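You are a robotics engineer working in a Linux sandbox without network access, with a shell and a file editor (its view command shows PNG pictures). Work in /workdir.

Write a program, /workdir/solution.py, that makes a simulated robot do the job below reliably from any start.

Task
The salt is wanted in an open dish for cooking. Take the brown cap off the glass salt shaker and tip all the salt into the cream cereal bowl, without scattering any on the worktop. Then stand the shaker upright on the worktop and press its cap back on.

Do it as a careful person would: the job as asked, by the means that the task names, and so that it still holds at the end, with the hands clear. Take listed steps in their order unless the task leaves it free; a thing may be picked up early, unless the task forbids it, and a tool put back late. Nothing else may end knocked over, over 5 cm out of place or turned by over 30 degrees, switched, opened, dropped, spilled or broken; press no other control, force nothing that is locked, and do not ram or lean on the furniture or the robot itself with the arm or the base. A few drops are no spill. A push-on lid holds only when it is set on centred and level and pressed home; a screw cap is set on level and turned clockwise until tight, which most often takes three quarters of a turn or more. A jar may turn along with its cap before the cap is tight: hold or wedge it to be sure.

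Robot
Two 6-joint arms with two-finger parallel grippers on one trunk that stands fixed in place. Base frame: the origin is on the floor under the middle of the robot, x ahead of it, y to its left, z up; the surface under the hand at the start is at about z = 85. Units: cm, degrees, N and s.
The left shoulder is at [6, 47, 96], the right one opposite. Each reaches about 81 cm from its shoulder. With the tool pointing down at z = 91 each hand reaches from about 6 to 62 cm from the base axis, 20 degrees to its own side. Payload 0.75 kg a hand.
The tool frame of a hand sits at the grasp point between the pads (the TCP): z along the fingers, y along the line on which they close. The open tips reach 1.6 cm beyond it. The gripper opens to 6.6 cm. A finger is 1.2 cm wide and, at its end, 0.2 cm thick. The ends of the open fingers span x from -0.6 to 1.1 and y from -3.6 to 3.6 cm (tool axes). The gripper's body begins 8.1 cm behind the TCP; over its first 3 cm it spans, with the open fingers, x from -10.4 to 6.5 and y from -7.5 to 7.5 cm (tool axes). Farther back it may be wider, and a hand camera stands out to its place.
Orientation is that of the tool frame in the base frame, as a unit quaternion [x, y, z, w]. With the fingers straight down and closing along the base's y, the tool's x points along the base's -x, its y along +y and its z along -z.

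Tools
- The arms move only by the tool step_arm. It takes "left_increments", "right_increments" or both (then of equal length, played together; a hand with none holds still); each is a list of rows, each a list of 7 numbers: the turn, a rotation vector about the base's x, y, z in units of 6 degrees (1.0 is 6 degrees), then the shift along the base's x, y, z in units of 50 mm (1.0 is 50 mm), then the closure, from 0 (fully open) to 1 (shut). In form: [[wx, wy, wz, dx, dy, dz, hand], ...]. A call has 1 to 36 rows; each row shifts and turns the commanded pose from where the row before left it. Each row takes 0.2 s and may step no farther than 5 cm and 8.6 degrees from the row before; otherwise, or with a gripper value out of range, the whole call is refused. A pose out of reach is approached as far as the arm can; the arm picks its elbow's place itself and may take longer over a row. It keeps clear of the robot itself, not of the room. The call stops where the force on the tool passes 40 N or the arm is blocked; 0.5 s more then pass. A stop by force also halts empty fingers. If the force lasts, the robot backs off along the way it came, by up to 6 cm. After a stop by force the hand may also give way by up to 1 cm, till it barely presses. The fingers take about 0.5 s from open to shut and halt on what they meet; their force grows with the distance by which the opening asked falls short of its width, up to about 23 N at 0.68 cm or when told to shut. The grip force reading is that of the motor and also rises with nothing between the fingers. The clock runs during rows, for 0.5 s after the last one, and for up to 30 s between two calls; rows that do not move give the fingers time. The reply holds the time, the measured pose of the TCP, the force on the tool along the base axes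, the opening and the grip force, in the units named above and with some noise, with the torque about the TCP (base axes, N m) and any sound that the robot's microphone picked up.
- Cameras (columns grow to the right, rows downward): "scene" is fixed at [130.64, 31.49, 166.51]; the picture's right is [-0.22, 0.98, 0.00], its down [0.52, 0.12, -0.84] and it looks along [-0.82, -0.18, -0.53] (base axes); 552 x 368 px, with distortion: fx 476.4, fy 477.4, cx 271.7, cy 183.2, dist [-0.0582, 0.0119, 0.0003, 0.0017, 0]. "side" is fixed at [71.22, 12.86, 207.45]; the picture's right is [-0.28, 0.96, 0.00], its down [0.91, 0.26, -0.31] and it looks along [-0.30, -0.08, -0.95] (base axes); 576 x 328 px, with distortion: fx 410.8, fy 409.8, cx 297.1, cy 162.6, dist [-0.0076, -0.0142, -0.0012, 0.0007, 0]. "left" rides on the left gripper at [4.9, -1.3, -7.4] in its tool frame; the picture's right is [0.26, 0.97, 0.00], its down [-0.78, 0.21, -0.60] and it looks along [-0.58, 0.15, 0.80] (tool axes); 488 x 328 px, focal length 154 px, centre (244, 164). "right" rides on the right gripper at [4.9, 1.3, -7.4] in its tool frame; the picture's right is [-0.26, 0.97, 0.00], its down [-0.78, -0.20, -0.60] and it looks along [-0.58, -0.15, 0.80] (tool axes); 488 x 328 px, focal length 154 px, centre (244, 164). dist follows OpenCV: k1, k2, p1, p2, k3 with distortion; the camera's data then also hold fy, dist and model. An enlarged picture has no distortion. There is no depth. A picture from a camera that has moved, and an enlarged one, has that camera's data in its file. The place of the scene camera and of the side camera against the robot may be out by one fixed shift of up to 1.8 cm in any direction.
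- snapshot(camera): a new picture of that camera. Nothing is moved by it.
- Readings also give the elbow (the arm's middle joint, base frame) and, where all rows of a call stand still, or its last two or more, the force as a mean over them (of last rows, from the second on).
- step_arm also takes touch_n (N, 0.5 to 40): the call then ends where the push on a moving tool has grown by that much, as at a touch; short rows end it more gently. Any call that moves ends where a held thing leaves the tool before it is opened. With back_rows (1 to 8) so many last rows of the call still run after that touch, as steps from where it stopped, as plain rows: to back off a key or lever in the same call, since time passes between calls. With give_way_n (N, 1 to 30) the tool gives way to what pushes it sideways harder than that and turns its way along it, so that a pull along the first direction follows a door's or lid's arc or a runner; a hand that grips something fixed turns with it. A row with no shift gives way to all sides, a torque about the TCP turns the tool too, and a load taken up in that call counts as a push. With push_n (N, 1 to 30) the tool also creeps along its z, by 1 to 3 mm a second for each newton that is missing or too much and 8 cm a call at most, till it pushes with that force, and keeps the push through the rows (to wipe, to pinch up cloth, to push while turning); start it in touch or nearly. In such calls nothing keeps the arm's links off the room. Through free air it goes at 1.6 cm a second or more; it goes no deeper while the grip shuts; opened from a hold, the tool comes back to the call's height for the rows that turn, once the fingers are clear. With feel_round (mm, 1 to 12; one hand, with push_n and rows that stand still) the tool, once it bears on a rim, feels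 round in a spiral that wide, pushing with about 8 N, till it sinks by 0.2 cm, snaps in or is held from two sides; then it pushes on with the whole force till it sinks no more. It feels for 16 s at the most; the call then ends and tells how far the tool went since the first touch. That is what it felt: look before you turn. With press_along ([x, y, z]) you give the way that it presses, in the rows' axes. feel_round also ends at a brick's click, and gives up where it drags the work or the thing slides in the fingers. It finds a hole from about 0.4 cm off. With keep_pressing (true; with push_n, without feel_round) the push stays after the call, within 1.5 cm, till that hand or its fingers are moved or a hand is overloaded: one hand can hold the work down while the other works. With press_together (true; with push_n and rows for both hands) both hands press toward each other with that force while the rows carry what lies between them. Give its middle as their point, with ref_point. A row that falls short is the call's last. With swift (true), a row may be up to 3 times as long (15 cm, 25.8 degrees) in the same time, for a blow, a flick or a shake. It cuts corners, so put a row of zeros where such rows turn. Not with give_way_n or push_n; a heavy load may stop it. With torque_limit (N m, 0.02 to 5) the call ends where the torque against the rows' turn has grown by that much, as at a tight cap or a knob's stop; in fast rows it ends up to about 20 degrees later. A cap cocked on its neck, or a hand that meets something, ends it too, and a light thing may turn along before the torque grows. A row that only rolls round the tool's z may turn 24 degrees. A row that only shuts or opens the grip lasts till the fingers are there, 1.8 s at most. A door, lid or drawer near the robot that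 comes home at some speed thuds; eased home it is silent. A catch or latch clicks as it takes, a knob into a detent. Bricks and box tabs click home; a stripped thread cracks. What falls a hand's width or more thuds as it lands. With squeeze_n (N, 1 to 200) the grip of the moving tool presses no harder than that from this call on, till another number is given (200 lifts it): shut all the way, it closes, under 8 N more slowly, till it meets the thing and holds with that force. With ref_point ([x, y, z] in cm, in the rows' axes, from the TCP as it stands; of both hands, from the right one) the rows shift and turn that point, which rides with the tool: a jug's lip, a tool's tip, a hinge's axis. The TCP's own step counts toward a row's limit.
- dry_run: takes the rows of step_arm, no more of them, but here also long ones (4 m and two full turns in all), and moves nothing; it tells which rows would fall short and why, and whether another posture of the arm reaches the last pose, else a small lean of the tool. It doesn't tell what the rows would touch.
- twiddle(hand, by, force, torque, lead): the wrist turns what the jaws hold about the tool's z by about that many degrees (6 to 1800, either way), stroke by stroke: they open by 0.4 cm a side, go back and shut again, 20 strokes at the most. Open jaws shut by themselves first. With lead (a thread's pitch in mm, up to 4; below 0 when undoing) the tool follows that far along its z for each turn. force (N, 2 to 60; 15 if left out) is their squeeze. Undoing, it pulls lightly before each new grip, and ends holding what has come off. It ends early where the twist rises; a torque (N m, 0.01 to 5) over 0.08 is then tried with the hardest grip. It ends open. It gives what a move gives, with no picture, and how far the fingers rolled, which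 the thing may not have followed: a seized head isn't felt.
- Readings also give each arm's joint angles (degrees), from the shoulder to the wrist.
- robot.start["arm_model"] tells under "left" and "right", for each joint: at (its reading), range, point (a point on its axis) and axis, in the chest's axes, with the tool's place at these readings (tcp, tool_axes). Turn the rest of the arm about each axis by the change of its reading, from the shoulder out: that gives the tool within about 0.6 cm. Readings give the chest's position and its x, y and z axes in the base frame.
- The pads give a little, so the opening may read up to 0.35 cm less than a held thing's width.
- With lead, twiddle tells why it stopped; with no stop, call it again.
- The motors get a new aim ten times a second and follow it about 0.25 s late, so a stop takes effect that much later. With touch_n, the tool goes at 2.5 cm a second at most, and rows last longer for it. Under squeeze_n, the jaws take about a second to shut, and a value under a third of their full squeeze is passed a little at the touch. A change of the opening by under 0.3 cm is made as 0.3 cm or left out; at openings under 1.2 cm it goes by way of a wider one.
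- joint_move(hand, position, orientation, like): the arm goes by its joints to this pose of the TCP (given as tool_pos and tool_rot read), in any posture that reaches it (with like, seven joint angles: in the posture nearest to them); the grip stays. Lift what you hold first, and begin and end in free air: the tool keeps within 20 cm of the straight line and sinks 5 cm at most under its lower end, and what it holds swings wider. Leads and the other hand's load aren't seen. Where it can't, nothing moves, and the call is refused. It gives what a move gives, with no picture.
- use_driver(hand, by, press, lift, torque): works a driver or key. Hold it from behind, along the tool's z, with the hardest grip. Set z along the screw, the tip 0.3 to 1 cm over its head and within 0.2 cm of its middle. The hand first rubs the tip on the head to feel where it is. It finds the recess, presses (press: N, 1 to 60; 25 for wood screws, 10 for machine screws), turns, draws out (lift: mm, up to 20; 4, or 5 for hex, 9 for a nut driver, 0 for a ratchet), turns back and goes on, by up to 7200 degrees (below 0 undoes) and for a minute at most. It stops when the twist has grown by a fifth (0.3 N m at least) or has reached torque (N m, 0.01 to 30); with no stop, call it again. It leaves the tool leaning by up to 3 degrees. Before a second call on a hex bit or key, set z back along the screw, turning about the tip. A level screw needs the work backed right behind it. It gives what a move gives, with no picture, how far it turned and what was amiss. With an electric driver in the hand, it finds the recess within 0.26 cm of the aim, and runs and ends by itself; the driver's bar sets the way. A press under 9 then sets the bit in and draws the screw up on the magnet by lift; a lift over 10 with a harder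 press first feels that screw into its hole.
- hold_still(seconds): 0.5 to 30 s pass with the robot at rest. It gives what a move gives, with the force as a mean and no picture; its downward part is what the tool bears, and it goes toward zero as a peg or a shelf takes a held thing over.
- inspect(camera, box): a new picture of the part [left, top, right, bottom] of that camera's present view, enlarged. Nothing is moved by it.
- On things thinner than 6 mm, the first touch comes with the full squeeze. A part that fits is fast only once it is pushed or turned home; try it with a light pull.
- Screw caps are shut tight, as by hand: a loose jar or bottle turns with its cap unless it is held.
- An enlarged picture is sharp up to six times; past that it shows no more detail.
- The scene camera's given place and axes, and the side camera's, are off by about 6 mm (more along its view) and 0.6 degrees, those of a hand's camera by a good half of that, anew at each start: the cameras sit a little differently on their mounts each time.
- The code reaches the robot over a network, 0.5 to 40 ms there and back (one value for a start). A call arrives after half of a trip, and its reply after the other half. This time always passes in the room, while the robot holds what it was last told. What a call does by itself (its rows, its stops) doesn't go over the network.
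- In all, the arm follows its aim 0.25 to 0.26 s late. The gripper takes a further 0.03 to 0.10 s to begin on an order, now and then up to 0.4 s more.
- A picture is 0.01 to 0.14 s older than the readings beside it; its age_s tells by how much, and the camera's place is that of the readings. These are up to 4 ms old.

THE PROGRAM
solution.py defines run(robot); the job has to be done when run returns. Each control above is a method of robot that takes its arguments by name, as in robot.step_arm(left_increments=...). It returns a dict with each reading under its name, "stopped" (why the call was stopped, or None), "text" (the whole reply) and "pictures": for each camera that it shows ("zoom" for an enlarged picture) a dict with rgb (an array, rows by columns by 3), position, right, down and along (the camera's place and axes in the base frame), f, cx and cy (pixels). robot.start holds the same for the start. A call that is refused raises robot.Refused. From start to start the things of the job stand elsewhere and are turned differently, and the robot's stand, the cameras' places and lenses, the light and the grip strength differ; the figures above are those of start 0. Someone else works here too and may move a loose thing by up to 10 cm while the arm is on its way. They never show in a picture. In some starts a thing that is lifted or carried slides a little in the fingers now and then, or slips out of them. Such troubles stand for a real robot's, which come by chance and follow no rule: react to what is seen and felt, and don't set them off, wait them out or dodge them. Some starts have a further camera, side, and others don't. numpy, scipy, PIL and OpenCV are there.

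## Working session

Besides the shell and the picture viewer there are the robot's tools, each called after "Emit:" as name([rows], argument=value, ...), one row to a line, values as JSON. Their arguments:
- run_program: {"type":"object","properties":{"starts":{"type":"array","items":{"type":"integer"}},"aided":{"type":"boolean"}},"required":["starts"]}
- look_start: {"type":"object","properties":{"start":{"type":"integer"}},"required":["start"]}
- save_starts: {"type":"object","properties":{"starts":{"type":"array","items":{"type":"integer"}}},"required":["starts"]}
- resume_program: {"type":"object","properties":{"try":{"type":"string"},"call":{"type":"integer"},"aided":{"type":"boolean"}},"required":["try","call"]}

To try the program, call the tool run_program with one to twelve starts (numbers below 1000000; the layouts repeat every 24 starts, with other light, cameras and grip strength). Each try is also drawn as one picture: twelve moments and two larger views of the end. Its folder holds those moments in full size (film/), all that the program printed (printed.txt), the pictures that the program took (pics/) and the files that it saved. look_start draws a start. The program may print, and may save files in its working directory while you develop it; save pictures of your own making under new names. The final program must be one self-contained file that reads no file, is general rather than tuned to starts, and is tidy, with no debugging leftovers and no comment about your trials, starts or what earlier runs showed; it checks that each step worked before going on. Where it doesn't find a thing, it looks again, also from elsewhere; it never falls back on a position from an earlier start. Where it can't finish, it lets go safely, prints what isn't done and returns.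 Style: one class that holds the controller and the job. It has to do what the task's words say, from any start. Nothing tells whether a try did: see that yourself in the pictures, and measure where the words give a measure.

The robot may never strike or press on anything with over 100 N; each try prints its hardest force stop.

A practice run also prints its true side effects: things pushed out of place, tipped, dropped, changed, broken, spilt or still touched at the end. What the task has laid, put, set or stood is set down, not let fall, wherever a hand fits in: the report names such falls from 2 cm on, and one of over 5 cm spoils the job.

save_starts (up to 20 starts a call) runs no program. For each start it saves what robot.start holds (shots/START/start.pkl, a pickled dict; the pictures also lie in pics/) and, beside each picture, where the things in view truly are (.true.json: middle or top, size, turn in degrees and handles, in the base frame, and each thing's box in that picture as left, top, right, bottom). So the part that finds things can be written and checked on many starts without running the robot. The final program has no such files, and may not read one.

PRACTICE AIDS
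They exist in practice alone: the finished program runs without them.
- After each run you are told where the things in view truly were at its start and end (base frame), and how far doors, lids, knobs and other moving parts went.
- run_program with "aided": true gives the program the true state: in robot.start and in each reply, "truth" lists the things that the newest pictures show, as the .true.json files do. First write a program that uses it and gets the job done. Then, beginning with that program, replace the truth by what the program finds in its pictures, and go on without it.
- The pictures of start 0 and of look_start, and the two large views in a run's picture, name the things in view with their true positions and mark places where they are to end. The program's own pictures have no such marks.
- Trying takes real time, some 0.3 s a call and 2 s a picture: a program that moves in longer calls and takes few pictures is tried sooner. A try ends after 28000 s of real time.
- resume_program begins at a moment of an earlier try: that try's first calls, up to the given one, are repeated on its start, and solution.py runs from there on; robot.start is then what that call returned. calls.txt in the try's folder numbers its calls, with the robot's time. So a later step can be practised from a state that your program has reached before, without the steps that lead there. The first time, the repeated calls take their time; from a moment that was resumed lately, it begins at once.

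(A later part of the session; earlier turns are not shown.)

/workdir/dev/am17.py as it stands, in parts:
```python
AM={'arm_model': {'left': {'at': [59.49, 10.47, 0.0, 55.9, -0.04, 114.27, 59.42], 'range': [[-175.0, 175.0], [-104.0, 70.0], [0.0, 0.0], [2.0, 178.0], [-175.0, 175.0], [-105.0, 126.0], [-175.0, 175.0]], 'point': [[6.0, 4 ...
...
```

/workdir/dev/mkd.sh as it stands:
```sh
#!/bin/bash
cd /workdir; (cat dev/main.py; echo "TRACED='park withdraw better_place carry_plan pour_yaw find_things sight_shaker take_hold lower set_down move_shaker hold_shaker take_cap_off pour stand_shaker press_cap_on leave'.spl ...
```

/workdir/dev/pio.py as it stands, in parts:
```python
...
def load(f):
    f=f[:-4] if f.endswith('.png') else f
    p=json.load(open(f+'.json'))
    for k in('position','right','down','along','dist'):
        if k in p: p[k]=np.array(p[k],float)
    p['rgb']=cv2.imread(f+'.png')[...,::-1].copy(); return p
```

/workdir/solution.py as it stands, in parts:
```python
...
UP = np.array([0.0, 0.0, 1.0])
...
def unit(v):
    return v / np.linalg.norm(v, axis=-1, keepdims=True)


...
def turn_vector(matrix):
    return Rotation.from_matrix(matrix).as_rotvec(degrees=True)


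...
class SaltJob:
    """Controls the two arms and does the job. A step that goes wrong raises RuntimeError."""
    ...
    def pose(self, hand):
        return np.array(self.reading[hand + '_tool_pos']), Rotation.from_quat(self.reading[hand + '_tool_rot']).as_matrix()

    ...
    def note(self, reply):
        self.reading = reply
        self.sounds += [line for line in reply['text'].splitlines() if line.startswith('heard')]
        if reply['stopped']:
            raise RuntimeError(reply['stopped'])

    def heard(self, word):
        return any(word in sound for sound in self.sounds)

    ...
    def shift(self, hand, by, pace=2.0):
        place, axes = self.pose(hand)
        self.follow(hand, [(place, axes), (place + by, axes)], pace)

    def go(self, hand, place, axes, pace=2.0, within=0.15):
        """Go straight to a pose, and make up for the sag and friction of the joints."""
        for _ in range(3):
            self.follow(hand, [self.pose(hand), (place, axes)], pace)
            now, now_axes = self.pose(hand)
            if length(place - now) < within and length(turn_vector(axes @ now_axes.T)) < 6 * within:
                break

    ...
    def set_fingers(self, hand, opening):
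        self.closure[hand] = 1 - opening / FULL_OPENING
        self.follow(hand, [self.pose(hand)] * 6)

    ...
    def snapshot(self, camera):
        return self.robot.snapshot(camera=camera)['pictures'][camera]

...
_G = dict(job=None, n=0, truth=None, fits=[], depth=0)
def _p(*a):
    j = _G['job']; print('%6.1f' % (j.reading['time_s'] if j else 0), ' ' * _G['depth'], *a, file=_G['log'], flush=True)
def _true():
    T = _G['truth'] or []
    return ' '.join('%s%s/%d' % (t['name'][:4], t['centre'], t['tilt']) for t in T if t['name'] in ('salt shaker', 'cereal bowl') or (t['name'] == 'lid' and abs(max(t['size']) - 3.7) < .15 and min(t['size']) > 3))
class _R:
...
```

```bash
cd /workdir && ls runs; cut -c1-230 runs/013_start0/log.txt | awk '/press_cap_on/{f=1} f' | head -70
```

```text
003_start13
004_start2
005_start10
005_start11
005_start15
005_start17
005_start3
005_start4
006_start17
007_start17
008_start17
009_start17
010_start17
011_start17
012_start17
013_start0
013_start17
013_start5
 139.4  > press_cap_on
 139.4     #143 FIT31 cap_shape [ 45.9   11.77 101.79] [-1.5 -1.5] d [ 0.03  0.   -0.08] q 0.60 | salt[42.6, 2.0, 90.2]/0 cere[42.5, -18.7, 88.4]/0 lid[46.0, 11.8, 101.6]/1
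 139.4     #144 step l n=7 [ 42.51   2.59 101.51] q [ 33.  34.  70.  67.  72. -99.] F [-16.  12.  -2.] w 3.52
 141.4     #145 step l n=1 [ 42.75   2.12 101.09] q [ 33.  35.  69.  67.  72. -98.] F [-17.  12.  -1.] w 3.52
 142.2     #147 FIT32 cap_shape [ 42.5    1.89 100.66] [-0.8  0.4] d [-0.   -0.05  0.06] q 0.62 | salt[42.6, 2.0, 90.2]/0 cere[42.5, -18.7, 88.4]/0 lid[42.6, 2.0, 100.4]/1
 142.2     #148 FIT33 open_shape [42.52  1.83 95.61] [-0.5  0.4] d [-0.06 -0.21 -0.08] q 0.86 | salt[42.6, 2.0, 90.2]/0 cere[42.5, -18.7, 88.4]/0 lid[42.6, 2.0, 100.4]/1
 142.2     #149 step l n=2 [42.88  1.83 99.96] q [ 33.  36.  70.  67.  71. -99.] F [ 4. -0.  5.] w 3.52
 143.3     #150 step l n=1 [42.83  1.95 99.35] q [ 34.  36.  70.  66.  71. -99.] F [-8.  6.  1.] w 3.52
 144.0     #151 step l n=1 [42.79  1.93 99.35] q [ 34.  36.  70.  66.  71. -99.] F [ 3. -3.  4.] w 3.52
 144.7     #153 FIT34 cap_shape [42.54  1.73 98.89] [-1.5 -0.3] d [-0.01  0.02 -0.03] q 0.59 | salt[42.6, 2.0, 90.2]/0 cere[42.5, -18.7, 88.4]/0 lid[42.6, 1.8, 98.6]/1
 144.7     #154 FIT35 open_shape [42.49  1.88 95.61] [-0.7 -0.1] d [-0.03  0.05 -0.01] q 0.80 | salt[42.6, 2.0, 90.2]/0 cere[42.5, -18.7, 88.4]/0 lid[42.6, 1.8, 98.6]/1
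 144.7     #155 step l n=1 [42.48  2.05 98.82] q [  34.   36.   71.   67.   71. -100.] F [ 5. -2.  5.] w 3.52
 145.7     #156 step l n=1 [42.51  2.05 98.45] q [  34.   36.   71.   67.   71. -100.] F [-18.  11.   0.] w 3.52
 146.4     #157 step l n=1 [42.63  2.07 98.42] q [ 34.  37.  71.  66.  71. -99.] F [-14.   9.  -2.] w 3.52
 147.1     #159 FIT36 open_shape [42.51  1.88 95.67] [-0.5  0.5] d [ 0.03 -0.    0.07] q 0.79 | salt[42.6, 2.0, 90.2]/0 cere[42.5, -18.7, 88.4]/0 lid[42.4, 1.9, 97.7]/1
 147.1     #160 step l n=1 [42.87  1.98 98.93] q [ 33.  37.  70.  66.  71. -99.] F [-17.  10.  -2.] w 3.52
 148.0     #161 step l n=1 [42.86  1.96 98.83] q [  33.   37.   70.   67.   71. -100.] F [10. -6.  2.] w 3.52
 148.7     #162 step l n=1 [42.82  1.99 98.76] q [ 33.  37.  70.  67.  71. -99.] F [-3.  0. -0.] w 3.52
 149.4     #164 FIT37 open_shape [42.5   1.88 95.66] [-0.8 -0.4] d [-0.02 -0.01 -0.01] q 0.78 | salt[42.6, 2.0, 90.2]/0 cere[42.5, -18.7, 88.4]/0 lid[42.7, 1.9, 98.1]/0
 149.4     #165 step l n=1 [42.81  2.01 98.73] q [ 33.  37.  70.  67.  71. -99.] F [10. -8.  2.] w 3.52
 150.3     #166 step l n=1 [42.75  2.04 98.54] q [ 33.  37.  70.  67.  71. -99.] F [12. -8.  2.] w 3.52
 151.0     #167 step l n=1 [42.61  2.09 98.57] q [ 33.  37.  70.  67.  71. -99.] F [-2.  0. -2.] w 3.52
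 151.7     #169 FIT38 open_shape [42.51  1.87 95.66] [-0.7 -0.2] d [ 0.02 -0.01 -0.  ] q 0.77 | salt[42.6, 2.0, 90.2]/0 cere[42.5, -18.7, 88.4]/0 lid[42.4, 2.0, 97.9]/1
 151.7     #170 step l n=1 [42.62  2.13 98.57] q [ 33.  37.  70.  66.  71. -99.] F [-7.  4. -4.] w 3.52
 152.6     #171 step l n=1 [42.73  2.03 98.68] q [ 33.  37.  70.  67.  71. -99.] F [ 9. -5. -1.] w 3.52
 153.3     #172 step l n=1 [42.73  2.05 98.66] q [ 33.  37.  70.  66.  71. -99.] F [ 3. -1. -4.] w 3.52
 154.1     #174 FIT39 open_shape [42.5   1.88 95.69] [-0.7 -0.4] d [-0.01  0.01  0.02] q 0.79 | salt[42.6, 2.0, 90.2]/0 cere[42.5, -18.7, 88.4]/0 lid[42.6, 1.9, 98.0]/1
 154.1     #175 step l n=2 [42.8   2.04 98.67] q [  33.   37.   70.   66.   71. -100.] F [13. -8.  1.] w 3.52
 155.1     #176 step l n=2 [42.79  2.02 98.5 ] q [  33.   37.   71.   67.   70. -101.] F [10. -6.  1.] w 3.52
 156.0     #177 step l n=2 [42.78  2.01 98.23] q [  33.   37.   71.   67.   70. -102.] F [ 9. -4.  3.] w 3.52
 156.9     #178 step l n=2 [42.72  2.02 97.9 ] q [  33.   37.   72.   68.   70. -103.] F [10. -5.  5.] w 3.52
 157.9     #179 step l n=2 [42.72  1.98 97.91] q [  33.   37.   72.   68.   69. -104.] F [ 8. -3.  8.] w 3.52
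 158.8     #180 step l n=2 [42.73  1.93 97.84] q [  33.   37.   73.   69.   69. -104.] F [ 6. -3. 11.] w 3.52
 159.7     #181 step l n=2 [42.72  1.85 97.78] q [  33.   37.   73.   70.   69. -105.] F [ 6. -3. 13.] w 3.52
 160.6     #182 step l n=2 [42.74  1.9  96.74] q [  33.   37.   74.   70.   68. -106.] F [ 6. -2. 10.] w 3.52
 161.5     #183 step l n=2 [42.61  2.01 95.66] q [  33.   38.   74.   70.   68. -107.] F [ 5. -2.  7.] w 3.52
 162.5     #184 step l n=2 [42.64  1.94 95.54] q [  33.   38.   75.   70.   68. -108.] F [-1.  1.  8.] w 3.52
 163.4     #185 step l n=2 [42.68  1.89 94.88] q [  33.   39.   75.   71.   68. -109.] F [ 4. -2.  9.] w 3.52
 164.3     #186 step l n=2 [42.73  1.8  94.73] q [  33.   39.   75.   71.   67. -109.] F [ 0.  1. 11.] w 3.52
 165.2     #187 step l n=2 [42.77  1.76 94.67] q [  33.   39.   75.   72.   67. -110.] F [ 7. -2. 14.] w 3.52
 166.1     #188 step l n=2 [42.85  1.67 94.61] q [  33.   39.   75.   73.   67. -111.] F [ 5. -1. 18.] w 3.52
 167.1     #189 step l n=2 [42.88  1.6  94.6 ] q [  33.   40.   75.   73.   67. -111.] F [ 5. -1. 21.] w 3.52
 168.0     #190 step l n=5 [42.81  1.75 94.58] q [  34.   39.   75.   72.   67. -109.] F [-5.  2.  4.] w 3.52
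 169.5   ! press_cap_on RuntimeError('the cap has not snapped home')
 169.5  Traceback (most recent call last):
  File "solution.py", line 816, in run
    try: job.run()
         ~~~~~~~^^
  File "solution.py", line 762, in run
    self.press_cap_on()
    ~~~~~~~~~~~~~~~~~^^
  File "solution.py", line 805, in g
    r = f(self, *a, **k)
  File "solution.py", line 749, in press_cap_on
    raise RuntimeError('the cap has not snapped home')
RuntimeError: the cap has not snapped home
```

```bash
cd /workdir && cut -c1-230 runs/013_start5/log.txt | awk '/hold_shaker/{f=1} f' | awk '/> take_hold right/{f=1} f' | head -150
```

```text
   9.4   > take_hold right 30.0 (7.1, 15.0, 6.6)
   9.4    > sight_shaker right 30.0
   9.4       #8 step r n=17 [ 25.16   6.31 103.81] q [ 82.  22.  78. -46.  56.  70.] F [ -1. -10.   0.] w 6.61
  13.4       #9 step r n=1 [ 24.89   6.61 103.99] q [ 83.  22.  78. -48.  56.  72.] F [1. 6. 6.] w 6.61
  14.1       #10 SCAN capped_shape 0.85 [33.5 12.1] 0.41 [37.1 13.9] 0.35 [40.7 16. ] | salt[33.1, 10.2, 90.2]/0 cere[48.9, 0.8, 88.4]/0 lid[33.1, 10.2, 96.0]/0
  14.1       #11 FIT1 capped_shape [32.97 11.77 96.62] [-1.4 -0.7] d [-0.56 -0.29  0.62] q 0.67 | salt[33.1, 10.2, 90.2]/0 cere[48.9, 0.8, 88.4]/0 lid[33.1, 10.2, 96.0]/0
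  14.1       #12 SCAN rim_shape 0.68 [47.8  1. ] 0.38 [52.   0.7] 0.32 [24.7 -9.1] | salt[33.1, 10.2, 90.2]/0 cere[48.9, 0.8, 88.4]/0 lid[33.1, 10.2, 96.0]/0
  14.1       #12 SCAN capped_shape 0.55 [31.5 10.2] 0.29 [28.2 12.6] 0.25 [26.7 -0. ] | salt[33.1, 10.2, 90.2]/0 cere[48.9, 0.8, 88.4]/0 lid[33.1, 10.2, 96.0]/0
  14.1       #13 FIT2 capped_shape [31.84 10.39 95.9 ] [ 0.6 -0.4] d [ 0.34  0.19 -0.1 ] q 0.57 | salt[33.1, 10.2, 90.2]/0 cere[48.9, 0.8, 88.4]/0 lid[33.1, 10.2, 96.0]/0
  14.1     = sight_shaker (array([32.97, 11.77, 96.62]), array([-0.02, -0.01,  1.  ]))
  14.1      #14 step r n=5 [ 24.87   6.57 103.87] q [ 83.  22.  78. -48.  56.  72.] F [0. 4. 5.] w 6.61
  17.0      #15 step r n=9 [27.99  9.   96.01] q [  84.   34.   90. -100.   52.  124.] F [2. 4. 6.] w 6.61
  19.3      #16 step r n=1 [28.1   8.94 95.33] q [  84.   35.   91. -101.   52.  124.] F [ 0. -5.  4.] w 6.61
  20.0      #18 FIT3 capped_shape [32.05 12.12 96.73] [-7.5 -3.4] d [-0.93  0.35  0.1 ] q 0.62 | salt[33.1, 10.2, 90.2]/0 cere[48.9, 0.8, 88.4]/0 lid[33.1, 10.2, 96.0]/0
  20.0      #19 step r n=3 [29.89 10.3  92.69] q [  82.   41.   86. -106.   53.  128.] F [ -2. -17.   4.] w 6.61
  21.3      #20 step r n=1 [29.84 10.73 93.07] q [  82.   42.   85. -106.   54.  128.] F [ -1. -19.   5.] w 6.61
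  22.1      #22 FIT4 capped_shape [31.56 11.68 96.27] [-0.6 -0.5] d [-0.49 -0.45 -0.46] q 0.60 | salt[33.1, 10.2, 90.2]/0 cere[48.9, 0.8, 88.4]/0 lid[33.1, 10.2, 96.0]/0
  22.1      #23 step r n=2 [31.2  11.65 92.36] q [  80.   44.   81. -104.   52.  125.] F [ -4. -19.   4.] w 6.61
  23.2      #24 step r n=1 [31.57 11.66 92.2 ] q [  80.   44.   81. -104.   50.  125.] F [ -3. -11.   2.] w 6.61
  23.9      #25 step r n=1 [31.58 11.68 92.2 ] q [  80.   44.   81. -104.   50.  125.] F [-3. -8.  3.] w 6.61
  24.6      #27 FIT5 capped_shape [31.55 11.5  96.27] [-1.1 -0.4] d [-0.   -0.17 -0.  ] q 0.59 | salt[33.1, 10.2, 90.2]/0 cere[48.9, 0.8, 88.4]/0 lid[33.1, 10.2, 96.0]/0
  24.6      #28 step r n=1 [31.6  11.5  91.85] q [  80.   44.   81. -103.   50.  124.] F [ 2. 13. -4.] w 6.61
  25.4      #29 step r n=1 [31.42 11.36 91.27] q [  80.   44.   82. -102.   50.  124.] F [ 4. 20. -8.] w 6.61
  26.3      #30 step r n=1 [31.31 11.35 92.09] q [  80.   43.   82. -103.   50.  124.] F [ 4. 20. -9.] w 6.61
  27.0      #32 FIT6 capped_shape [31.52 11.54 96.26] [-1.  -0.5] d [-0.03  0.04 -0.01] q 0.60 | salt[33.1, 10.2, 90.2]/0 cere[48.9, 0.8, 88.4]/0 lid[33.1, 10.2, 96.0]/0
  27.0      #33 step r n=1 [31.29 11.3  92.05] q [  80.   43.   82. -102.   50.  124.] F [ 2.  3. -8.] w 6.61
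  27.8      #34 step r n=1 [31.28 11.46 92.31] q [  80.   43.   82. -102.   50.  124.] F [-1. -3. -7.] w 6.61
  28.5      #36 FIT7 capped_shape [31.56 11.56 96.26] [-0.8 -0.4] d [0.04 0.02 0.  ] q 0.61 | salt[33.1, 10.2, 90.2]/0 cere[48.9, 0.8, 88.4]/0 lid[33.1, 10.2, 96.0]/0
  28.5      #37 step r n=5 [31.26 11.51 92.47] q [  80.   43.   82. -102.   50.  124.] F [ 1. -0. -1.] w 3.45
  30.5  > take_cap_off
  30.5   > take_hold left -131.0 (11.8, 25.0, 5.5)
  30.5    > sight_shaker left -131.0
  30.5       #38 step l n=34 [ 36.57  16.61 103.93] q [  25.   20.   82.   48.   96. -108.] F [-16.   8.  -4.] w 6.61
  37.8       #39 step l n=1 [ 37.12  16.29 104.  ] q [  25.   20.   80.   48.   96. -108.] F [-16.   9.  -4.] w 6.61
  38.5       #40 SCAN capped_shape 0.55 [31.4  6.1] 0.49 [29.6  0.1] 0.37 [34.1  1.6] | salt[33.1, 10.3, 90.7]/1 cere[48.9, 0.8, 88.4]/0 lid[33.1, 10.2, 96.5]/1
  38.5       #41 FIT8 capped_shape [33.77  9.61 98.69] [3.3 2.2] d [2.34 3.52 2.69] q 0.74 | salt[33.1, 10.3, 90.7]/1 cere[48.9, 0.8, 88.4]/0 lid[33.1, 10.2, 96.5]/1
  38.5     = sight_shaker (array([33.77,  9.61, 98.69]), array([0.06, 0.04, 1.  ]))
  38.5      #42 step l n=5 [ 37.21  16.26 103.95] q [  25.   20.   80.   48.   95. -108.] F [-11.   6.  -1.] w 5.51
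  40.5      #43 step l n=7 [ 37.65  13.75 102.45] q [  24.   28.   81.   64.   98. -114.] F [ 2. -3.  6.] w 5.51
  42.4      #45 FIT9 capped_shape [34.12 10.19 98.83] [4.1 1.8] d [0.35 0.58 0.14] q 0.73 | salt[33.1, 10.3, 90.8]/1 cere[48.9, 0.8, 88.4]/0 lid[33.1, 10.2, 96.6]/1
  42.4      #46 step l n=3 [36.12 12.64 99.98] q [  26.   29.   85.   64.   95. -117.] F [4. 0. 5.] w 5.51
  43.6      #48 FIT10 capped_shape [33.94  9.99 98.54] [3.4 1.7] d [-0.18 -0.19 -0.3 ] q 0.74 | salt[33.1, 10.3, 90.8]/1 cere[48.9, 0.8, 88.4]/0 lid[33.1, 10.2, 96.7]/1
  43.6      #49 step l n=3 [34.2  10.21 98.84] q [  29.   29.   87.   66.   91. -117.] F [ 7. -3.  4.] w 5.51
  44.9      #50 step l n=1 [34.18 10.19 98.8 ] q [  29.   29.   87.   66.   91. -117.] F [-1.  2. -1.] w 5.51
  45.6      #51 step l n=1 [34.18 10.19 98.83] q [  29.   29.   87.   66.   91. -116.] F [ 1. -1. -3.] w 5.51
  46.4      #53 FIT11 capped_shape [33.97 10.28 98.44] [3.7 0.9] d [ 0.03  0.28 -0.09] q 0.73 | salt[33.1, 10.3, 90.9]/1 cere[48.9, 0.8, 88.4]/0 lid[33.1, 10.2, 96.7]/1
  46.4      #54 step l n=1 [34.29 10.37 98.87] q [  29.   29.   87.   66.   91. -116.] F [ 9. -7. -6.] w 5.51
  47.2      #55 step l n=1 [34.2  10.56 99.15] q [  29.   28.   87.   65.   92. -116.] F [ 8. -6. -7.] w 5.51
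  48.1      #57 FIT12 capped_shape [33.98 10.3  98.51] [3.5 0.7] d [0.01 0.03 0.07] q 0.73 | salt[33.1, 10.4, 90.9]/1 cere[48.9, 0.8, 88.4]/0 lid[33.1, 10.2, 96.8]/1
  48.1      #58 step l n=5 [34.18 10.63 99.25] q [  29.   28.   87.   65.   92. -117.] F [ 7. -5. -1.] w 3.6
  50.0     #59 step l n=12 [ 34.7   10.73 104.45] q [  29.   25.   82.   65.   96. -109.] F [-1. -1. -9.] w 3.51 heard: pop
  52.9     #61 FIT13 cap_shape [ 34.33  10.44 103.65] [1.8 1.1] d [-0.16  0.04 -0.06] q 0.54 | salt[33.1, 10.3, 91.0]/2 cere[48.9, 0.8, 88.4]/0 lid[33.6, 10.4, 101.8]/2
  52.9     #62 FIT14 open_shape [33.15 10.07 97.99] [2.4 2.1] d [-0.79 -0.22  0.08] q 0.87 | salt[33.1, 10.3, 91.0]/2 cere[48.9, 0.8, 88.4]/0 lid[33.6, 10.4, 101.8]/2
  52.9     #63 step l n=11 [ 47.76  26.04 106.26] q [   7.   42.   50.   63.  120. -106.] F [-25.   3.  -4.] w 3.51
  55.8     #64 step l n=1 [ 48.15  26.05 104.71] q [   7.   44.   49.   63.  120. -106.] F [-19.   1.  -2.] w 3.51
  56.5  > pour
  56.5     #65 SCAN rim_shape 0.68 [47.8  1. ] 0.39 [52.   0.7] 0.38 [47.5 33.2] | salt[33.1, 10.3, 91.0]/2 cere[48.9, 0.8, 88.4]/0 lid[47.4, 25.2, 102.3]/1
  56.5     #66 step r n=7 [ 31.35  11.98 101.32] q [ 80.  35.  76. -91.  49. 106.] F [ -2.  -2. -10.] w 3.36
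  58.8     #67 step r n=2 [ 31.3   11.88 103.14] q [ 80.  34.  76. -91.  48. 107.] F [ 2. 15. -6.] w 3.36
  59.8     #69 FIT15 open_shape [ 31.52  11.9  106.44] [-3.2 -1.9] d [-0.1   0.04  0.11] q 0.64 | salt[33.0, 10.5, 100.6]/1 cere[48.9, 0.8, 88.4]/0 lid[47.4, 25.2, 102.2]/1
  59.8   > pour_yaw [48.94  2.38 92.42]
  59.8    = pour_yaw 10.0
  59.8     #70 step r n=22 [ 46.    -3.13 101.78] q [ 62.  26.  89. -88.  48.  45.] F [10. 20. -4.] w 3.19
  64.9     #71 step r n=1 [ 45.93  -3.5  102.42] q [ 63.  26.  89. -90.  51.  46.] F [3. 2. 1.] w 3.19
  65.7     #72 step r n=1 [ 45.83  -3.29 102.18] q [ 63.  26.  89. -91.  51.  48.] F [ 2. -0.  4.] w 3.19
  66.4     #73 step r n=1 [ 45.83  -3.2  100.83] q [ 63.  28.  89. -91.  51.  47.] F [ -4. -10.   1.] w 3.19
  67.1     #74 FIT16 rim_shape [47.93  3.08 92.17] [-2.3 -0. ] d [-1.01  0.7  -0.25] q 0.63 | salt[47.4, -7.3, 99.4]/64 cere[48.9, 0.8, 88.4]/0 lid[47.4, 25.3, 102.1]/1
  67.1     #75 FIT17 open_shape [ 45.13  -0.67 102.09] [-16.3  49. ] d [-0.14 -0.35 -0.26] q 0.71 | salt[47.4, -7.3, 99.4]/64 cere[48.9, 0.8, 88.4]/0 lid[47.4, 25.3, 102.1]/1
  67.1     #76 step r n=5 [49.16 -2.12 98.92] q [ 60.  33.  83. -92.  48.  29.] F [-11. -17.  -0.] w 3.19
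  68.8     #77 step r n=1 [49.39 -2.04 99.04] q [ 60.  33.  83. -92.  47.  28.] F [-10. -15.  -0.] w 3.19
  69.5     #78 step r n=30 [ 49.09   3.28 104.71] q [ 63.  39.  67. -93.  52. -73.] F [ -9. -22.  -1.] w 3.16
  76.1     #79 hold r n=0 [ 49.05   3.34 104.74] q [ 63.  39.  67. -93.  52. -73.] F [ -4. -12.   1.] w 3.16
  79.1     #81 step r n=27 [ 47.92   2.96 103.  ] q [ 64.  37.  67. -78.  52.  96.] F [-10. -22.  -2.] w 3.02
  85.1  > stand_shaker
  85.1     #83 FIT18 open_shape [ 47.84   2.87 105.71] [0.3 0.9] d [-0.31 -0.17 -0.19] q 0.67 | salt[48.6, 1.3, 99.8]/3 cere[48.9, 0.8, 88.4]/0 lid[47.5, 25.3, 102.0]/1
  85.1   > set_down right [31.57 11.57 95.66] [-0.02 -0.01  1.  ] 30.0
  85.1      #84 step r n=10 [ 31.63  12.05 100.83] q [ 80.  35.  74. -85.  47. 103.] F [ 1. 11. -6.] w 3.02
  87.7      #85 step r n=2 [ 31.31  11.81 103.06] q [ 80.  33.  76. -86.  46. 103.] F [ 4. 25. -3.] w 3.02
  88.6      #86 step r n=6 [31.38 11.44 97.28] q [ 80.  37.  82. -98.  46. 120.] F [2. 4. 4.] w 3.02
  90.3      #87 step r n=2 [31.7  11.24 93.92] q [ 79.  40.  81. -97.  47. 119.] F [ -3. -20.   3.] w 3.02
  91.2      #88 step r n=1 [31.72 11.53 94.11] q [ 79.  40.  81. -97.  47. 119.] F [ -4. -19.   2.] w 3.02
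  91.9    > lower right [ 0.02  0.01 -1.  ] 5
  91.9       #89 step r n=2 [31.73 11.67 93.74] q [ 79.  41.  80. -97.  47. 120.] F [ -5. -18.   3.] w 3.02
  92.8       #90 step r n=2 [31.71 11.73 93.23] q [ 79.  42.  80. -98.  47. 121.] F [ -3. -16.   3.] w 3.02
  93.8       #91 step r n=2 [31.71 11.84 92.92] q [ 79.  42.  80. -98.  47. 122.] F [ -2. -11.   5.] w 3.02
  94.7       #92 step r n=2 [31.74 11.96 92.87] q [ 79.  42.  80. -99.  47. 122.] F [ -2. -17.   7.] w 3.02
  95.6       #93 step r n=2 [31.79 12.04 92.86] q [  79.   42.   80. -100.   47.  123.] F [ -4. -16.   9.] w 3.02
  96.5     = lower True
  96.5      #94 step r n=1 [31.81 12.04 92.87] q [  79.   42.   80. -100.   47.  122.] F [-3. -5.  2.] w 3.02
  97.2      #95 step r n=5 [31.8  11.95 92.73] q [ 79.  42.  80. -99.  47. 122.] F [-0. -4.  2.] w 4.81
  98.9  > press_cap_on
  98.9     #97 FIT19 cap_shape [ 47.87  25.87 103.5 ] [2.9 2. ] d [-0.02  0.    0.  ] q 0.56 | salt[33.2, 10.6, 90.2]/0 cere[48.9, 0.8, 88.4]/0 lid[47.5, 25.3, 101.9]/1
  98.9     #98 step l n=14 [ 35.01  10.64 102.22] q [  29.   28.   81.   64.   96. -109.] F [19. -9. -2.] w 3.51
 102.3     #99 step l n=1 [ 34.55  10.46 103.49] q [  29.   26.   82.   65.   95. -108.] F [17. -8. -2.] w 3.51
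 103.0     #100 step l n=1 [ 34.54  10.47 103.5 ] q [  29.   26.   82.   65.   95. -108.] F [ 17. -11.  -2.] w 3.51
 103.8     #102 FIT20 cap_shape [ 34.15  10.3  102.35] [5.4 2. ] d [ 0.01  0.11 -0.35] q 0.56 | salt[33.2, 10.6, 90.2]/0 cere[48.9, 0.8, 88.4]/0 lid[33.3, 10.1, 100.5]/1
 103.8     #103 FIT21 open_shape [33.46 10.36 97.18] [4.  1.8] d [-0.48  0.07 -0.73] q 0.88 | salt[33.2, 10.6, 90.2]/0 cere[48.9, 0.8, 88.4]/0 lid[33.3, 10.1, 100.5]/1
 103.8     #104 step l n=2 [ 34.14  10.74 101.92] q [  29.   26.   85.   64.   93. -111.] F [18. -9. -1.] w 3.51
 104.9     #105 step l n=1 [ 34.01  10.49 101.73] q [  30.   26.   86.   64.   92. -112.] F [18. -9. -2.] w 3.51
 105.6     #107 FIT22 cap_shape [ 33.66  10.35 100.56] [3.9 1.1] d [-0.    0.   -0.01] q 0.57 | salt[33.2, 10.6, 90.2]/0 cere[48.9, 0.8, 88.4]/0 lid[32.8, 10.3, 98.7]/1
 105.6     #108 FIT23 open_shape [33.61 10.37 97.12] [4.2 1.6] d [ 0.15  0.   -0.06] q 0.86 | salt[33.2, 10.6, 90.2]/0 cere[48.9, 0.8, 88.4]/0 lid[32.8, 10.3, 98.7]/1
 105.6     #109 step l n=1 [ 33.85  10.59 101.35] q [  30.   26.   86.   64.   92. -113.] F [14. -9. -1.] w 3.51
 106.6     #110 step l n=1 [ 33.97  10.64 101.19] q [  30.   26.   86.   63.   92. -113.] F [ 6. -4. -1.] w 3.51
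 107.3     #111 step l n=1 [ 34.    10.68 101.21] q [  30.   26.   86.   63.   92. -113.] F [-12.   6.  -3.] w 3.51
 108.0     #113 FIT24 open_shape [33.66 10.37 97.12] [4.1 1.8] d [0.05 0.01 0.  ] q 0.86 | salt[33.2, 10.6, 90.2]/0 cere[48.9, 0.8, 88.4]/0 lid[32.9, 10.5, 98.3]/2
 108.0     #114 step l n=1 [ 34.07  10.64 101.33] q [  30.   26.   86.   63.   92. -113.] F [-13.   8.  -1.] w 3.51
 108.9     #115 step l n=1 [ 34.31  10.49 101.13] q [  30.   26.   85.   63.   92. -112.] F [-15.   7.  -1.] w 3.51
 109.6     #116 step l n=1 [ 34.32  10.49 101.13] q [  30.   26.   85.   63.   92. -112.] F [ 3. -1.  4.] w 3.51
 110.3     #118 FIT25 open_shape [33.66 10.38 97.16] [4.  1.6] d [-0.    0.01  0.03] q 0.85 | salt[33.2, 10.6, 90.2]/0 cere[48.9, 0.8, 88.4]/0 lid[33.2, 10.3, 98.2]/1
 110.3     #119 step l n=1 [ 34.26  10.54 101.  ] q [  30.   26.   86.   63.   92. -112.] F [ 5. -2.  4.] w 3.51
 111.1     #120 step l n=1 [ 34.14  10.6  100.85] q [  30.   26.   86.   63.   92. -113.] F [ 6. -3.  4.] w 3.51
 111.8     #121 step l n=1 [ 34.14  10.61 100.84] q [  30.   26.   86.   63.   92. -113.] F [ 4. -2.  1.] w 3.51
 112.5     #123 FIT26 open_shape [33.69 10.41 97.12] [3.6 0.9] d [ 0.03  0.02 -0.04] q 0.83 | salt[33.2, 10.6, 90.2]/0 cere[48.9, 0.8, 88.4]/0 lid[32.9, 10.4, 97.9]/1
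 112.5     #124 step l n=3 [ 34.06  10.62 100.55] q [  30.   26.   86.   63.   92. -114.] F [ 2. -1.  3.] w 3.51
 113.8     #125 step l n=3 [ 34.02  10.63 100.22] q [  30.   26.   87.   63.   91. -115.] F [ 3. -1.  6.] w 3.51
 114.9     #126 step l n=3 [ 34.02  10.61 100.07] q [  30.   26.   87.   63.   91. -115.] F [4. 0. 9.] w 3.51
 116.0     #127 step l n=3 [ 33.99  10.52 100.03] q [  30.   26.   88.   64.   91. -116.] F [ 7. -2. 14.] w 3.51
 117.2     #128 step l n=3 [33.9  10.45 99.87] q [  30.   27.   88.   64.   90. -117.] F [ 4. -2. 17.] w 3.51
 118.3     #129 step l n=3 [33.73 10.25 99.05] q [  30.   27.   89.   64.   90. -118.] F [ 3. -2. 13.] w 3.54
 119.4     #130 step l n=3 [33.75 10.28 98.85] q [  30.   27.   89.   65.   90. -119.] F [ 4. -3. 18.] w 3.51
 120.5     #131 step l n=3 [33.77 10.25 98.76] q [  30.   28.   89.   65.   89. -120.] F [ 4. -1. 22.] w 3.51
 121.6     #132 step l n=3 [33.75 10.21 98.67] q [  30.   28.   90.   66.   89. -120.] F [ 2.  0. 26.] w 3.51
 122.7     #133 step l n=3 [33.72 10.15 98.44] q [  30.   28.   90.   66.   89. -121.] F [ 1.  0. 28.] w 3.51
 123.8     #134 step l n=3 [33.81 10.08 97.43] q [  30.   29.   90.   66.   88. -122.] F [ 4. -1. 24.] w 3.25
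 124.9     #135 step l n=3 [33.83 10.06 97.35] q [  30.   29.   91.   66.   88. -123.] F [ 4. -0. 29.] w 3.25
 126.0     #136 step l n=3 [33.83 10.03 97.3 ] q [  30.   29.   91.   66.   88. -123.] F [ 3.  1. 32.] w 3.25
 127.2     #137 step l n=3 [33.85  9.97 97.17] q [  30.   29.   91.   66.   87. -124.] F [ 0.  1. 37.] w 3.25
 128.3     #138 step l n=5 [33.8  10.18 97.21] q [  30.   29.   90.   65.   88. -121.] F [-11.   4.  13.] w 3.22
 129.8   ! press_cap_on RuntimeError('the cap has not snapped home')
 129.8  Traceback (most recent call last):
  File "solution.py", line 816, in run
    try: job.run()
         ~~~~~~~^^
  File "solution.py", line 762, in run
    self.press_cap_on()
    ~~~~~~~~~~~~~~~~~^^
  File "solution.py", line 805, in g
    r = f(self, *a, **k)
  File "solution.py", line 749, in press_cap_on
    raise RuntimeError('the cap has not snapped home')
RuntimeError: the cap has not snapped home
```

```bash
cd /workdir && ls runs/013_start0 runs/012_start17; cat dev/am17.py | cut -c1-400; python - <<'E'
import pickle
F=pickle.load(open('runs/013_start0/fits.pkl','rb'))
for t in F[-1]['truth']: print(t)
E
tail -30 runs/012_start17/printed.txt | cut -c1-250
```

```text
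runs/012_start17:
calls.txt
d_cap77.png
d_cap80.png
d_cap82.png
d_cap84.png
d_cap85.png
d_m80.png
d_m82.png
d_m84.png
d_m85.png
film
film.png
log.txt
pics
printed.txt
solution.py

runs/013_start0:
calls.txt
film
film.png
fits.pkl
log.txt
pics
printed.txt
solution.py
AM={'arm_model': {'left': {'at': [59.49, 10.47, 0.0, 55.9, -0.04, 114.27, 59.42], 'range': [[-175.0, 175.0], [-104.0, 70.0], [0.0, 0.0], [2.0, 178.0], [-175.0, 175.0], [-105.0, 126.0], [-175.0, 175.0]], 'point': [[6.0, 47.0, -4.8], [6.0, 47.0, 0.0], [6.0, 47.0, 0.0], [11.74, 37.26, 28.42], [21.04, 21.47, 36.44], [25.69, 13.58, 40.45], [25.64, 13.68, 29.97]], 'axis': [[0.0, 0.0, -1.0], [0.8615, 0.5
FIX={'scene': {'position': [103.18, 49.2, 164.74], 'right': [-0.7452, 0.6669, 0.0], 'down': [0.3998, 0.4468, -0.8003], 'along': [-0.5337, -0.5964, -0.5996], 'f': 476.4, 'cx': 271.7, 'cy': 183.2, 'fy': 477.4, 'dist': [-0.0582, 0.0119, 0.0003, 0.0017, 0.0], 'model': 'radial', 'age_s': 0.076}, 'side': {'position': [62.93, 15.08, 196.42], 'right': [-0.939, 0.3439, 0.0], 'down': [0.333, 0.9091, -0.2503
{'name': 'salt shaker', 'centre': [42.6, 2.0, 90.2], 'size': [5.6, 5.6, 10.4], 'yaw': -3.0, 'tilt': 0, 'foot_top_z': [85.0, 95.4]}
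{'name': 'cereal bowl', 'centre': [42.5, -18.7, 88.4], 'size': [15.0, 14.8, 6.8], 'yaw': -103.0, 'tilt': 0, 'foot_top_z': [85.0, 91.8]}
{'name': 'middle worktop', 'top': [60.0, -11.0, 85.0], 'size': [54.0, 52.0], 'yaw': -90.0}
{'name': 'lid', 'centre': [42.6, 1.9, 98.0], 'size': [3.7, 3.7, 3.6], 'yaw': -1.0, 'tilt': 1, 'foot_top_z': [96.1, 99.8]}
{'name': 'right plus key', 'centre': [39.0, 35.6, 85.7], 'handles': [[39.0, 35.6, 85.8]], 'moves': 'slides', 'axis': [0.0, 0.0, -1.0], 'now': -0.0, 'shut_open': [0.0, 0.2]}
{'name': 'right minus key', 'centre': [39.0, 39.8, 85.7], 'handles': [[39.0, 39.8, 85.8]], 'moves': 'slides', 'axis': [0.0, 0.0, -1.0], 'now': -0.0, 'shut_open': [0.0, 0.2]}
{'name': 'right ring button', 'centre': [39.0, 44.0, 85.7], 'handles': [[39.0, 44.0, 85.8]], 'moves': 'slides', 'axis': [0.0, 0.0, -1.0], 'now': -0.0, 'shut_open': [0.0, 0.2]}
```

```bash
cd /workdir && for r in 009 010 011; do echo == $r; tail -25 runs/${r}_start17/printed.txt | cut -c1-220; done; sed -n 170,176p runs/013_start0/calls.txt | cut -c1-250
```

```text
== 009
== 010
== 011
170 152.6 s step_arm
171 153.3 s step_arm
172 154.1 s step_arm
173 154.1 s snapshot
174 154.1 s inspect
175 155.1 s step_arm
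176 156.0 s step_arm
```

```bash
cd /workdir && for r in 011 012; do echo == $r; tail -45 runs/${r}_start17/log.txt | cut -c1-250; done
```

```text
== 011
  43.1 lifted right [48.86  9.64 98.06] q [  56.7   41.7   70.8 -118.5   15.6  121.8] F [ 0.6  1.3 -9.1] w 3.51 gf 29.1
  47.3 over right [ 52.54 -16.97 102.23] q [  44.3   14.4  108.7 -112.6   36.6  127.8] F [ 5.7  7.4 -1.2] w 3.51 gf 29.4
  50.2 45 right [ 53.3  -19.49 100.85] q [  39.9   13.5  112.5 -120.9   32.9   90.1] F [11.2 12.2 -7.5] w 3.51 gf 29.5 err [-0.18 -0.27  0.21] [1.08 0.68 0.65]
   TRUE  [('salt shaker', [52.3, -19.3, 99.4], 42, -8.0), ('lid', [47.0, 20.0, 103.6], 1, 4.0), ('cereal bowl', [51.1, -15.8, 88.4], 0, -35.0)]
  52.2 70 right [ 53.8  -20.42 100.43] q [  38.    13.5  113.4 -125.6   31.5   69.3] F [ 7.9  7.8 -3.3] w 3.51 gf 29.3 err [-0.18 -0.37  0.97] [1.57 0.88 1.32]
   TRUE  [('salt shaker', [53.1, -20.6, 99.5], 66, 10.0), ('lid', [47.0, 20.0, 103.6], 1, 4.0), ('cereal bowl', [51.1, -15.8, 88.4], 0, -35.0)]
  53.5 85 right [ 54.01 -20.8  100.33] q [  37.1   13.5  114.  -128.8   31.4   57.7] F [2.2 3.2 1.4] w 3.51 gf 29.2 err [-0.25 -0.57  1.94] [2.47 0.6  1.64]
   TRUE  [('salt shaker', [53.4, -21.1, 99.8], 79, 21.0), ('lid', [47.0, 20.0, 103.6], 1, 4.0), ('cereal bowl', [51.1, -15.8, 88.4], 0, -35.0)]
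  54.8 100 right [ 54.03 -20.79  99.95] q [  37.1   13.5  113.4 -125.3   29.6   38.6] F [-6.1 -2.9 -5. ] w 3.51 gf 28.6 err [-0.48 -0.63  0.61] [1.31 2.28 1.66]
   TRUE  [('salt shaker', [53.6, -21.1, 100.0], 94, 32.0), ('lid', [47.0, 20.0, 103.6], 1, 4.0), ('cereal bowl', [51.1, -15.8, 88.4], 0, -35.0)]
  56.2 115 right [ 54.31 -20.56 100.3 ] q [  37.1   13.5  111.7 -120.9   28.    18.8] F [-2.6 -2.5 -7.4] w 3.51 gf 29.2 err [-0.39 -0.72  0.05] [0.76 3.38 1.64]
   TRUE  [('salt shaker', [54.0, -20.6, 100.8], 107, 41.0), ('lid', [47.0, 20.0, 103.7], 1, 4.0), ('cereal bowl', [51.1, -15.8, 88.4], 0, -35.0)]
  57.5 130 right [ 54.58 -20.08 101.03] q [  37.6   13.4  109.5 -114.8   27.2   -2.4] F [-2.  -1.2 -7.9] w 3.49 gf 29.0 err [-0.25 -0.79 -0.03] [0.42 4.11 1.24]
   TRUE  [('salt shaker', [54.3, -19.9, 102.0], 120, 48.0), ('lid', [47.0, 20.0, 103.7], 1, 4.0), ('cereal bowl', [51.1, -15.8, 88.4], 0, -35.0)]
  59.2 150 right [ 54.63 -18.88 102.37] q [  39.1   13.4  106.3 -105.8   27.4  -31.5] F [-1.4 -2.1 -7.3] w 3.49 gf 29.0 err [-0.24 -0.6  -0.02] [0.09 4.41 0.91]
   TRUE  [('salt shaker', [54.4, -18.2, 103.9], 135, 54.0), ('lid', [47.0, 20.0, 103.7], 1, 4.0), ('cereal bowl', [51.1, -15.8, 88.4], 0, -35.0)]
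  61.3 180 right [ 54.4  -17.16 104.57] q [ 41.6  13.3 102.  -96.8  29.6 -70. ] F [-7.4 -9.8 -2.5] w 3.49 gf 28.7 err [-0.28 -0.76  1.16] [0.5  3.83 0.04]
   TRUE  [('salt shaker', [54.0, -15.5, 106.4], 148, 58.0), ('lid', [47.0, 20.0, 103.7], 1, 4.0), ('cereal bowl', [51.1, -15.8, 88.4], 0, -35.0)]
  62.1 180 right [ 54.41 -17.14 104.6 ] q [ 41.6  13.3 102.  -96.8  29.6 -70.1] F [-7.9 -8.6 -1.6] w 3.49 gf 29.0 err [-0.27 -0.74  1.19] [0.5  3.83 0.04]
   TRUE  [('salt shaker', [54.0, -15.5, 106.5], 148, 58.0), ('lid', [47.0, 20.0, 103.7], 1, 4.0), ('cereal bowl', [51.1, -15.8, 88.4], 0, -35.0)]
== 012
  68.0  right [ 52.51 -17.42 103.79] q [  43.9   12.4  108.5 -110.7   35.7  124.6] F [ -8.7 -11.4   0.7] w 3.32 gf 29.0
  74.0 above right [48.82  9.52 94.52] q [  56.7   45.1   73.7 -140.    21.6  144.5] F [2.9 1.3 3.9] w 3.32 gf 29.2 err [-0.06  0.12  2.02] [0.2  0.06 0.28]
   TRUE  [('salt shaker', [46.8, 10.4, 91.8], 5, 5.0), ('lid', [46.9, 20.1, 103.9], 1, 4.0), ('cereal bowl', [51.1, -15.8, 88.4], 0, -35.0)]
   STOPPED stopped in row 8 (right hand): the force on the tool changed by as much as was asked; the commanded pose now lies on the row's line, as far along as the tool got
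  76.1 down right [48.83  9.39 93.05] q [  56.7   46.6   74.1 -142.4   23.4  146.3] F [-0.1  0.  -1.9] w 3.32 gf 29.5 err [-0.05 -0.01  0.55] [-0.35 -0.6   0.11]
   TRUE  [('salt shaker', [46.8, 10.2, 90.4], 4, 5.0), ('lid', [46.9, 20.1, 103.8], 1, 4.0), ('cereal bowl', [51.1, -15.8, 88.4], 0, -35.0)]
  77.6 loose right [48.78  9.38 92.77] q [  56.7   46.5   74.2 -141.3   22.6  145.6] F [ 4.1  8.1 -3.2] w 4.3 gf 0.1
   TRUE  [('salt shaker', [46.8, 10.5, 90.2], 0, 5.0), ('lid', [46.9, 20.1, 103.8], 1, 4.0), ('cereal bowl', [51.1, -15.8, 88.4], 0, -35.0)]
   cap in tool [ 0.69 -0.07  0.4 ] [-0.9  -0.   -0.43] q 1.26
  80.6 gap left [46.47 10.25 99.57] q [  24.9   25.1   87.2   68.    61.6 -103.6] F [-15.1   8.   -0.3] w 3.55 gf 28.4 err [ 0.02  0.04 -0.05] [ 0.1  -0.25  0.12]
   cap in tool [ 0.71 -0.08  0.46] [-0.91 -0.   -0.42] q 1.31
   mouth [46.76 10.67 94.39] [-3.2  -1.18] q 0.83
   rel [-0.26 -0.36  2.54]
   TRUE  [('salt shaker', [46.8, 10.5, 90.2], 0, 5.0), ('lid', [46.8, 10.0, 99.7], 2, 4.0), ('cereal bowl', [51.1, -15.8, 88.4], 0, -35.0)]
  82.4 gap left [46.76 10.46 98.27] q [  24.3   26.6   87.8   69.8   61.7 -106.4] F [ 1.5 -1.9  4.7] w 3.55 gf 28.7 err [ 0.06 -0.1   0.04] [-0.29 -0.23  0.1 ]
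   cap in tool [ 0.76 -0.09  0.46] [-0.91 -0.01 -0.41] q 1.25
   mouth [46.6  10.73 94.47] [-3.13 -1.55] q 0.84
   rel [ 0.19 -0.2   1.12]
   TRUE  [('salt shaker', [46.8, 10.5, 90.2], 0, 5.0), ('lid', [47.1, 10.3, 98.3], 1, 4.0), ('cereal bowl', [51.1, -15.8, 88.4], 0, -35.0)]
  84.1 gap left [46.57 10.68 97.76] q [  24.    26.9   88.7   70.4   62.  -107.1] F [ 1.6 -1.5  5. ] w 3.55 gf 28.3 err [-0.01  0.04  0.01] [ 0.26  0.   -0.12]
   cap in tool [ 0.8  -0.1   0.43] [-0.92 -0.   -0.4 ] q 1.30
   mouth [46.54 10.73 94.48] [-2.97 -2.58] q 0.84
   rel [0.01 0.1  0.57]
   TRUE  [('salt shaker', [46.8, 10.5, 90.2], 0, 5.0), ('lid', [46.9, 10.5, 97.8], 2, 4.0), ('cereal bowl', [51.1, -15.8, 88.4], 0, -35.0)]
  85.8 gap left [46.43 10.63 97.46] q [  24.    27.1   89.7   72.4   61.9 -109.1] F [-11.9   4.    0.2] w 3.55 gf 29.6 err [-0.09  0.02 -0.33] [-0.11  0.56  0.05]
   cap in tool [ 0.74 -0.1   0.42] [-0.92  0.   -0.39] q 1.33
   mouth [46.53 10.76 94.46] [-0.34 -7.25] q 0.71
   rel [-0.14 -0.07  0.36]
   TRUE  [('salt shaker', [46.8, 10.5, 90.2], 0, 5.0), ('lid', [46.8, 10.4, 97.5], 2, 4.0), ('cereal bowl', [51.1, -15.8, 88.4], 0, -35.0)]
[46.49 10.66 97.32] [-9.6  4.2  2.1] 3.55 [([46.8, 10.5, 90.2], 0), ([46.8, 10.4, 97.4], 2)]
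[46.54 10.58 97.14] [-2.1  1.2  6.2] 3.55 [([46.9, 10.5, 90.2], 0), ([46.9, 10.4, 97.2], 1)]
[46.61 10.54 97.14] [0.  0.1 8.2] 3.55 [([46.9, 10.4, 90.2], 0), ([47.0, 10.3, 97.2], 2)]
[46.66 10.45 96.98] [ 2.6 -1.7 10.1] 3.53 [([47.0, 10.4, 90.2], 0), ([47.0, 10.2, 97.1], 4)]
[46.61 10.56 96.08] [ 3.  -0.7  8.9] 3.53 [([47.0, 10.4, 90.2], 0), ([47.0, 10.3, 96.2], 5)]
[46.71 10.51 96.05] [ 2.9 -1.8 10.8] 3.53 [([47.1, 10.4, 90.2], 0), ([47.1, 10.3, 96.1], 4)]
   >> heard: snap
[46.78 10.47 95.95] [ 2.6 -1.  13.3] 3.53 [([47.1, 10.3, 90.2], 1), ([47.2, 10.2, 96.1], 2)]
[46.87 10.45 95.97] [ 3.9 -0.3 16. ] 3.53 [([47.2, 10.3, 90.2], 1), ([47.2, 10.2, 96.1], 1)]
```

View /workdir/runs/013_start0/film.png

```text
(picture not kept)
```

```bash
cd /workdir && cat > dev/exh.py <<'E'

# ---- experiment harness ----
def _mk(robot, closure):
    _G['log'] = open('log.txt', 'w'); R = _R(robot)
    st = dict(robot.start); st.update(AM); st['pictures'] = {'side': 0, 'scene': 0}; R.start = st
    j = _G['job'] = SaltJob(R); j.closure.update(closure); return j
def tr(j, cam='left'):
    T = j.robot.snapshot(camera=cam)['truth']
    s = [t for t in T if t['name'] == 'salt shaker']; l = [t for t in T if t['name'] == 'lid' and abs(max(t['size']) - 3.7) < .15 and min(t['size']) > 3]
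    p, a = j.pose('left'); _G.setdefault('a0', a)
    _p('      TRUE', _true(), 'turn', turn_vector(a @ _G['a0'].T).round(1), 'T', j.reading['left_ft_torque'])
    return (np.array(s[0]['centre']) if s else None), (np.array(l[0]['centre']) if l else None)
E
cat > dev/mke.sh <<'E'
#!/bin/bash
cd /workdir; dev/mkd.sh; (cat dev/am17.py dev/exh.py dev/$1.py) >> solution.py
E
chmod +x dev/mke.sh
cat > dev/e1.py <<'E'
def run(robot):
    j = _mk(robot, dict(left=1, right=1 - 4.8 / 6.6))
    try:
        s, l = tr(j)
        for i in range(14):
            e = (s - l) * [1, 1, 0]
            j.shift('left', e * 1.5 - 0.25 * UP); s, l = tr(j)
            if l[2] < 96.75: break
        j.set_fingers('left', 5.0); tr(j)
        j.note(j.robot.hold_still(seconds=1)); s, l = tr(j)
        p, a = j.pose('left')
        j.go('left', p + 4 * UP, a); j.set_fingers('left', 0); s, l = tr(j)
        j.go('left', p + 4 * UP - 1.5 * unit(a[:, 2] * [1, 1, 0]), a); tr(j)
        for i in range(22):
            j.shift('left', -0.4 * UP); s, l = tr(j)
            if j.heard('snap') or j.reading['left_ft_force'][2] > 25: break
        for i in range(4):
            j.shift('left', -0.4 * UP); s, l = tr(j)
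        j.shift('left', 6 * UP); tr(j)
    except Exception: _p(_tb.format_exc())
E
dev/mke.sh e1
```

```text
dev/mke.sh: line 2: dev/mkd.sh: Permission denied
```

Emit:
resume_program(try="013_start0", call=172, aided=true)

```text
start 0: the program ran to its end; ended at 186 s after 73 calls; force stops 0; side effects: none; picture: runs/014_start0/film.png
truly, at the start (base frame, cm): salt shaker middle [50.5, -4.8, 90.2], turned 1.0 degrees; cereal bowl middle [42.5, -18.7, 88.4], turned -103.0 degrees; middle worktop top [60.0, -11.0, 85.0], turned -90.0 degrees; lid middle [50.5, -4.8, 96.0], turned 1.0 degrees; right ring button middle [39.0, 44.0, 85.7], slid to -0.0 (shut 0.0, open 0.2); right minus key middle [39.0, 39.8, 85.7], slid to -0.0 (shut 0.0, open 0.2); right plus key middle [39.0, 35.6, 85.7], slid to -0.0 (shut 0.0, open 0.2); left plus key middle [39.0, 67.6, 85.7], slid to -0.0 (shut 0.0, open 0.2); left minus key middle [39.0, 71.8, 85.7], slid to -0.0 (shut 0.0, open 0.2); left ring button middle [39.0, 76.0, 85.7], slid to -0.0 (shut 0.0, open 0.2); lid middle [39.5, 88.4, 106.8], turned -18.0 degrees
truly, at the end (base frame, cm): salt shaker middle [42.7, 2.0, 90.2], turned -3.0 degrees; cereal bowl middle [42.5, -18.7, 88.4], turned -103.0 degrees; middle worktop top [60.0, -11.0, 85.0], turned -90.0 degrees; lid middle [42.7, 2.0, 96.0], turned -4.0 degrees; right plus key middle [39.0, 35.6, 85.7], slid to -0.0 (shut 0.0, open 0.2); right minus key middle [39.0, 39.8, 85.7], slid to -0.0 (shut 0.0, open 0.2); right ring button middle [39.0, 44.0, 85.7], slid to -0.0 (shut 0.0, open 0.2)
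truly, parts that move: right ring button slides from 0 (shut) to 2 (open) mm: -0 at the start, -0 to -0 on the way, -0 at the end; right minus key slides from 0 (shut) to 2 (open) mm: -0 at the start, -0 to -0 on the way, -0 at the end; right plus key slides from 0 (shut) to 2 (open) mm: -0 at the start, -0 to -0 on the way, -0 at the end; left plus key slides from 0 (shut) to 2 (open) mm: -0 at the start, -0 to -0 on the way, -0 at the end; left minus key slides from 0 (shut) to 2 (open) mm: -0 at the start, -0 to -0 on the way, -0 at the end; left ring button slides from 0 (shut) to 2 (open) mm: -0 at the start, -0 to -0 on the way, -0 at the end; cutlery drawer slides from 0 (shut) to 400 (open) mm: 0 at the start, 0 to 0 on the way, 0 at the end; grill control flap turns from 0 (shut) to 42 (open) degrees: -0 at the start, -0 to -0 on the way, -0 at the end
```

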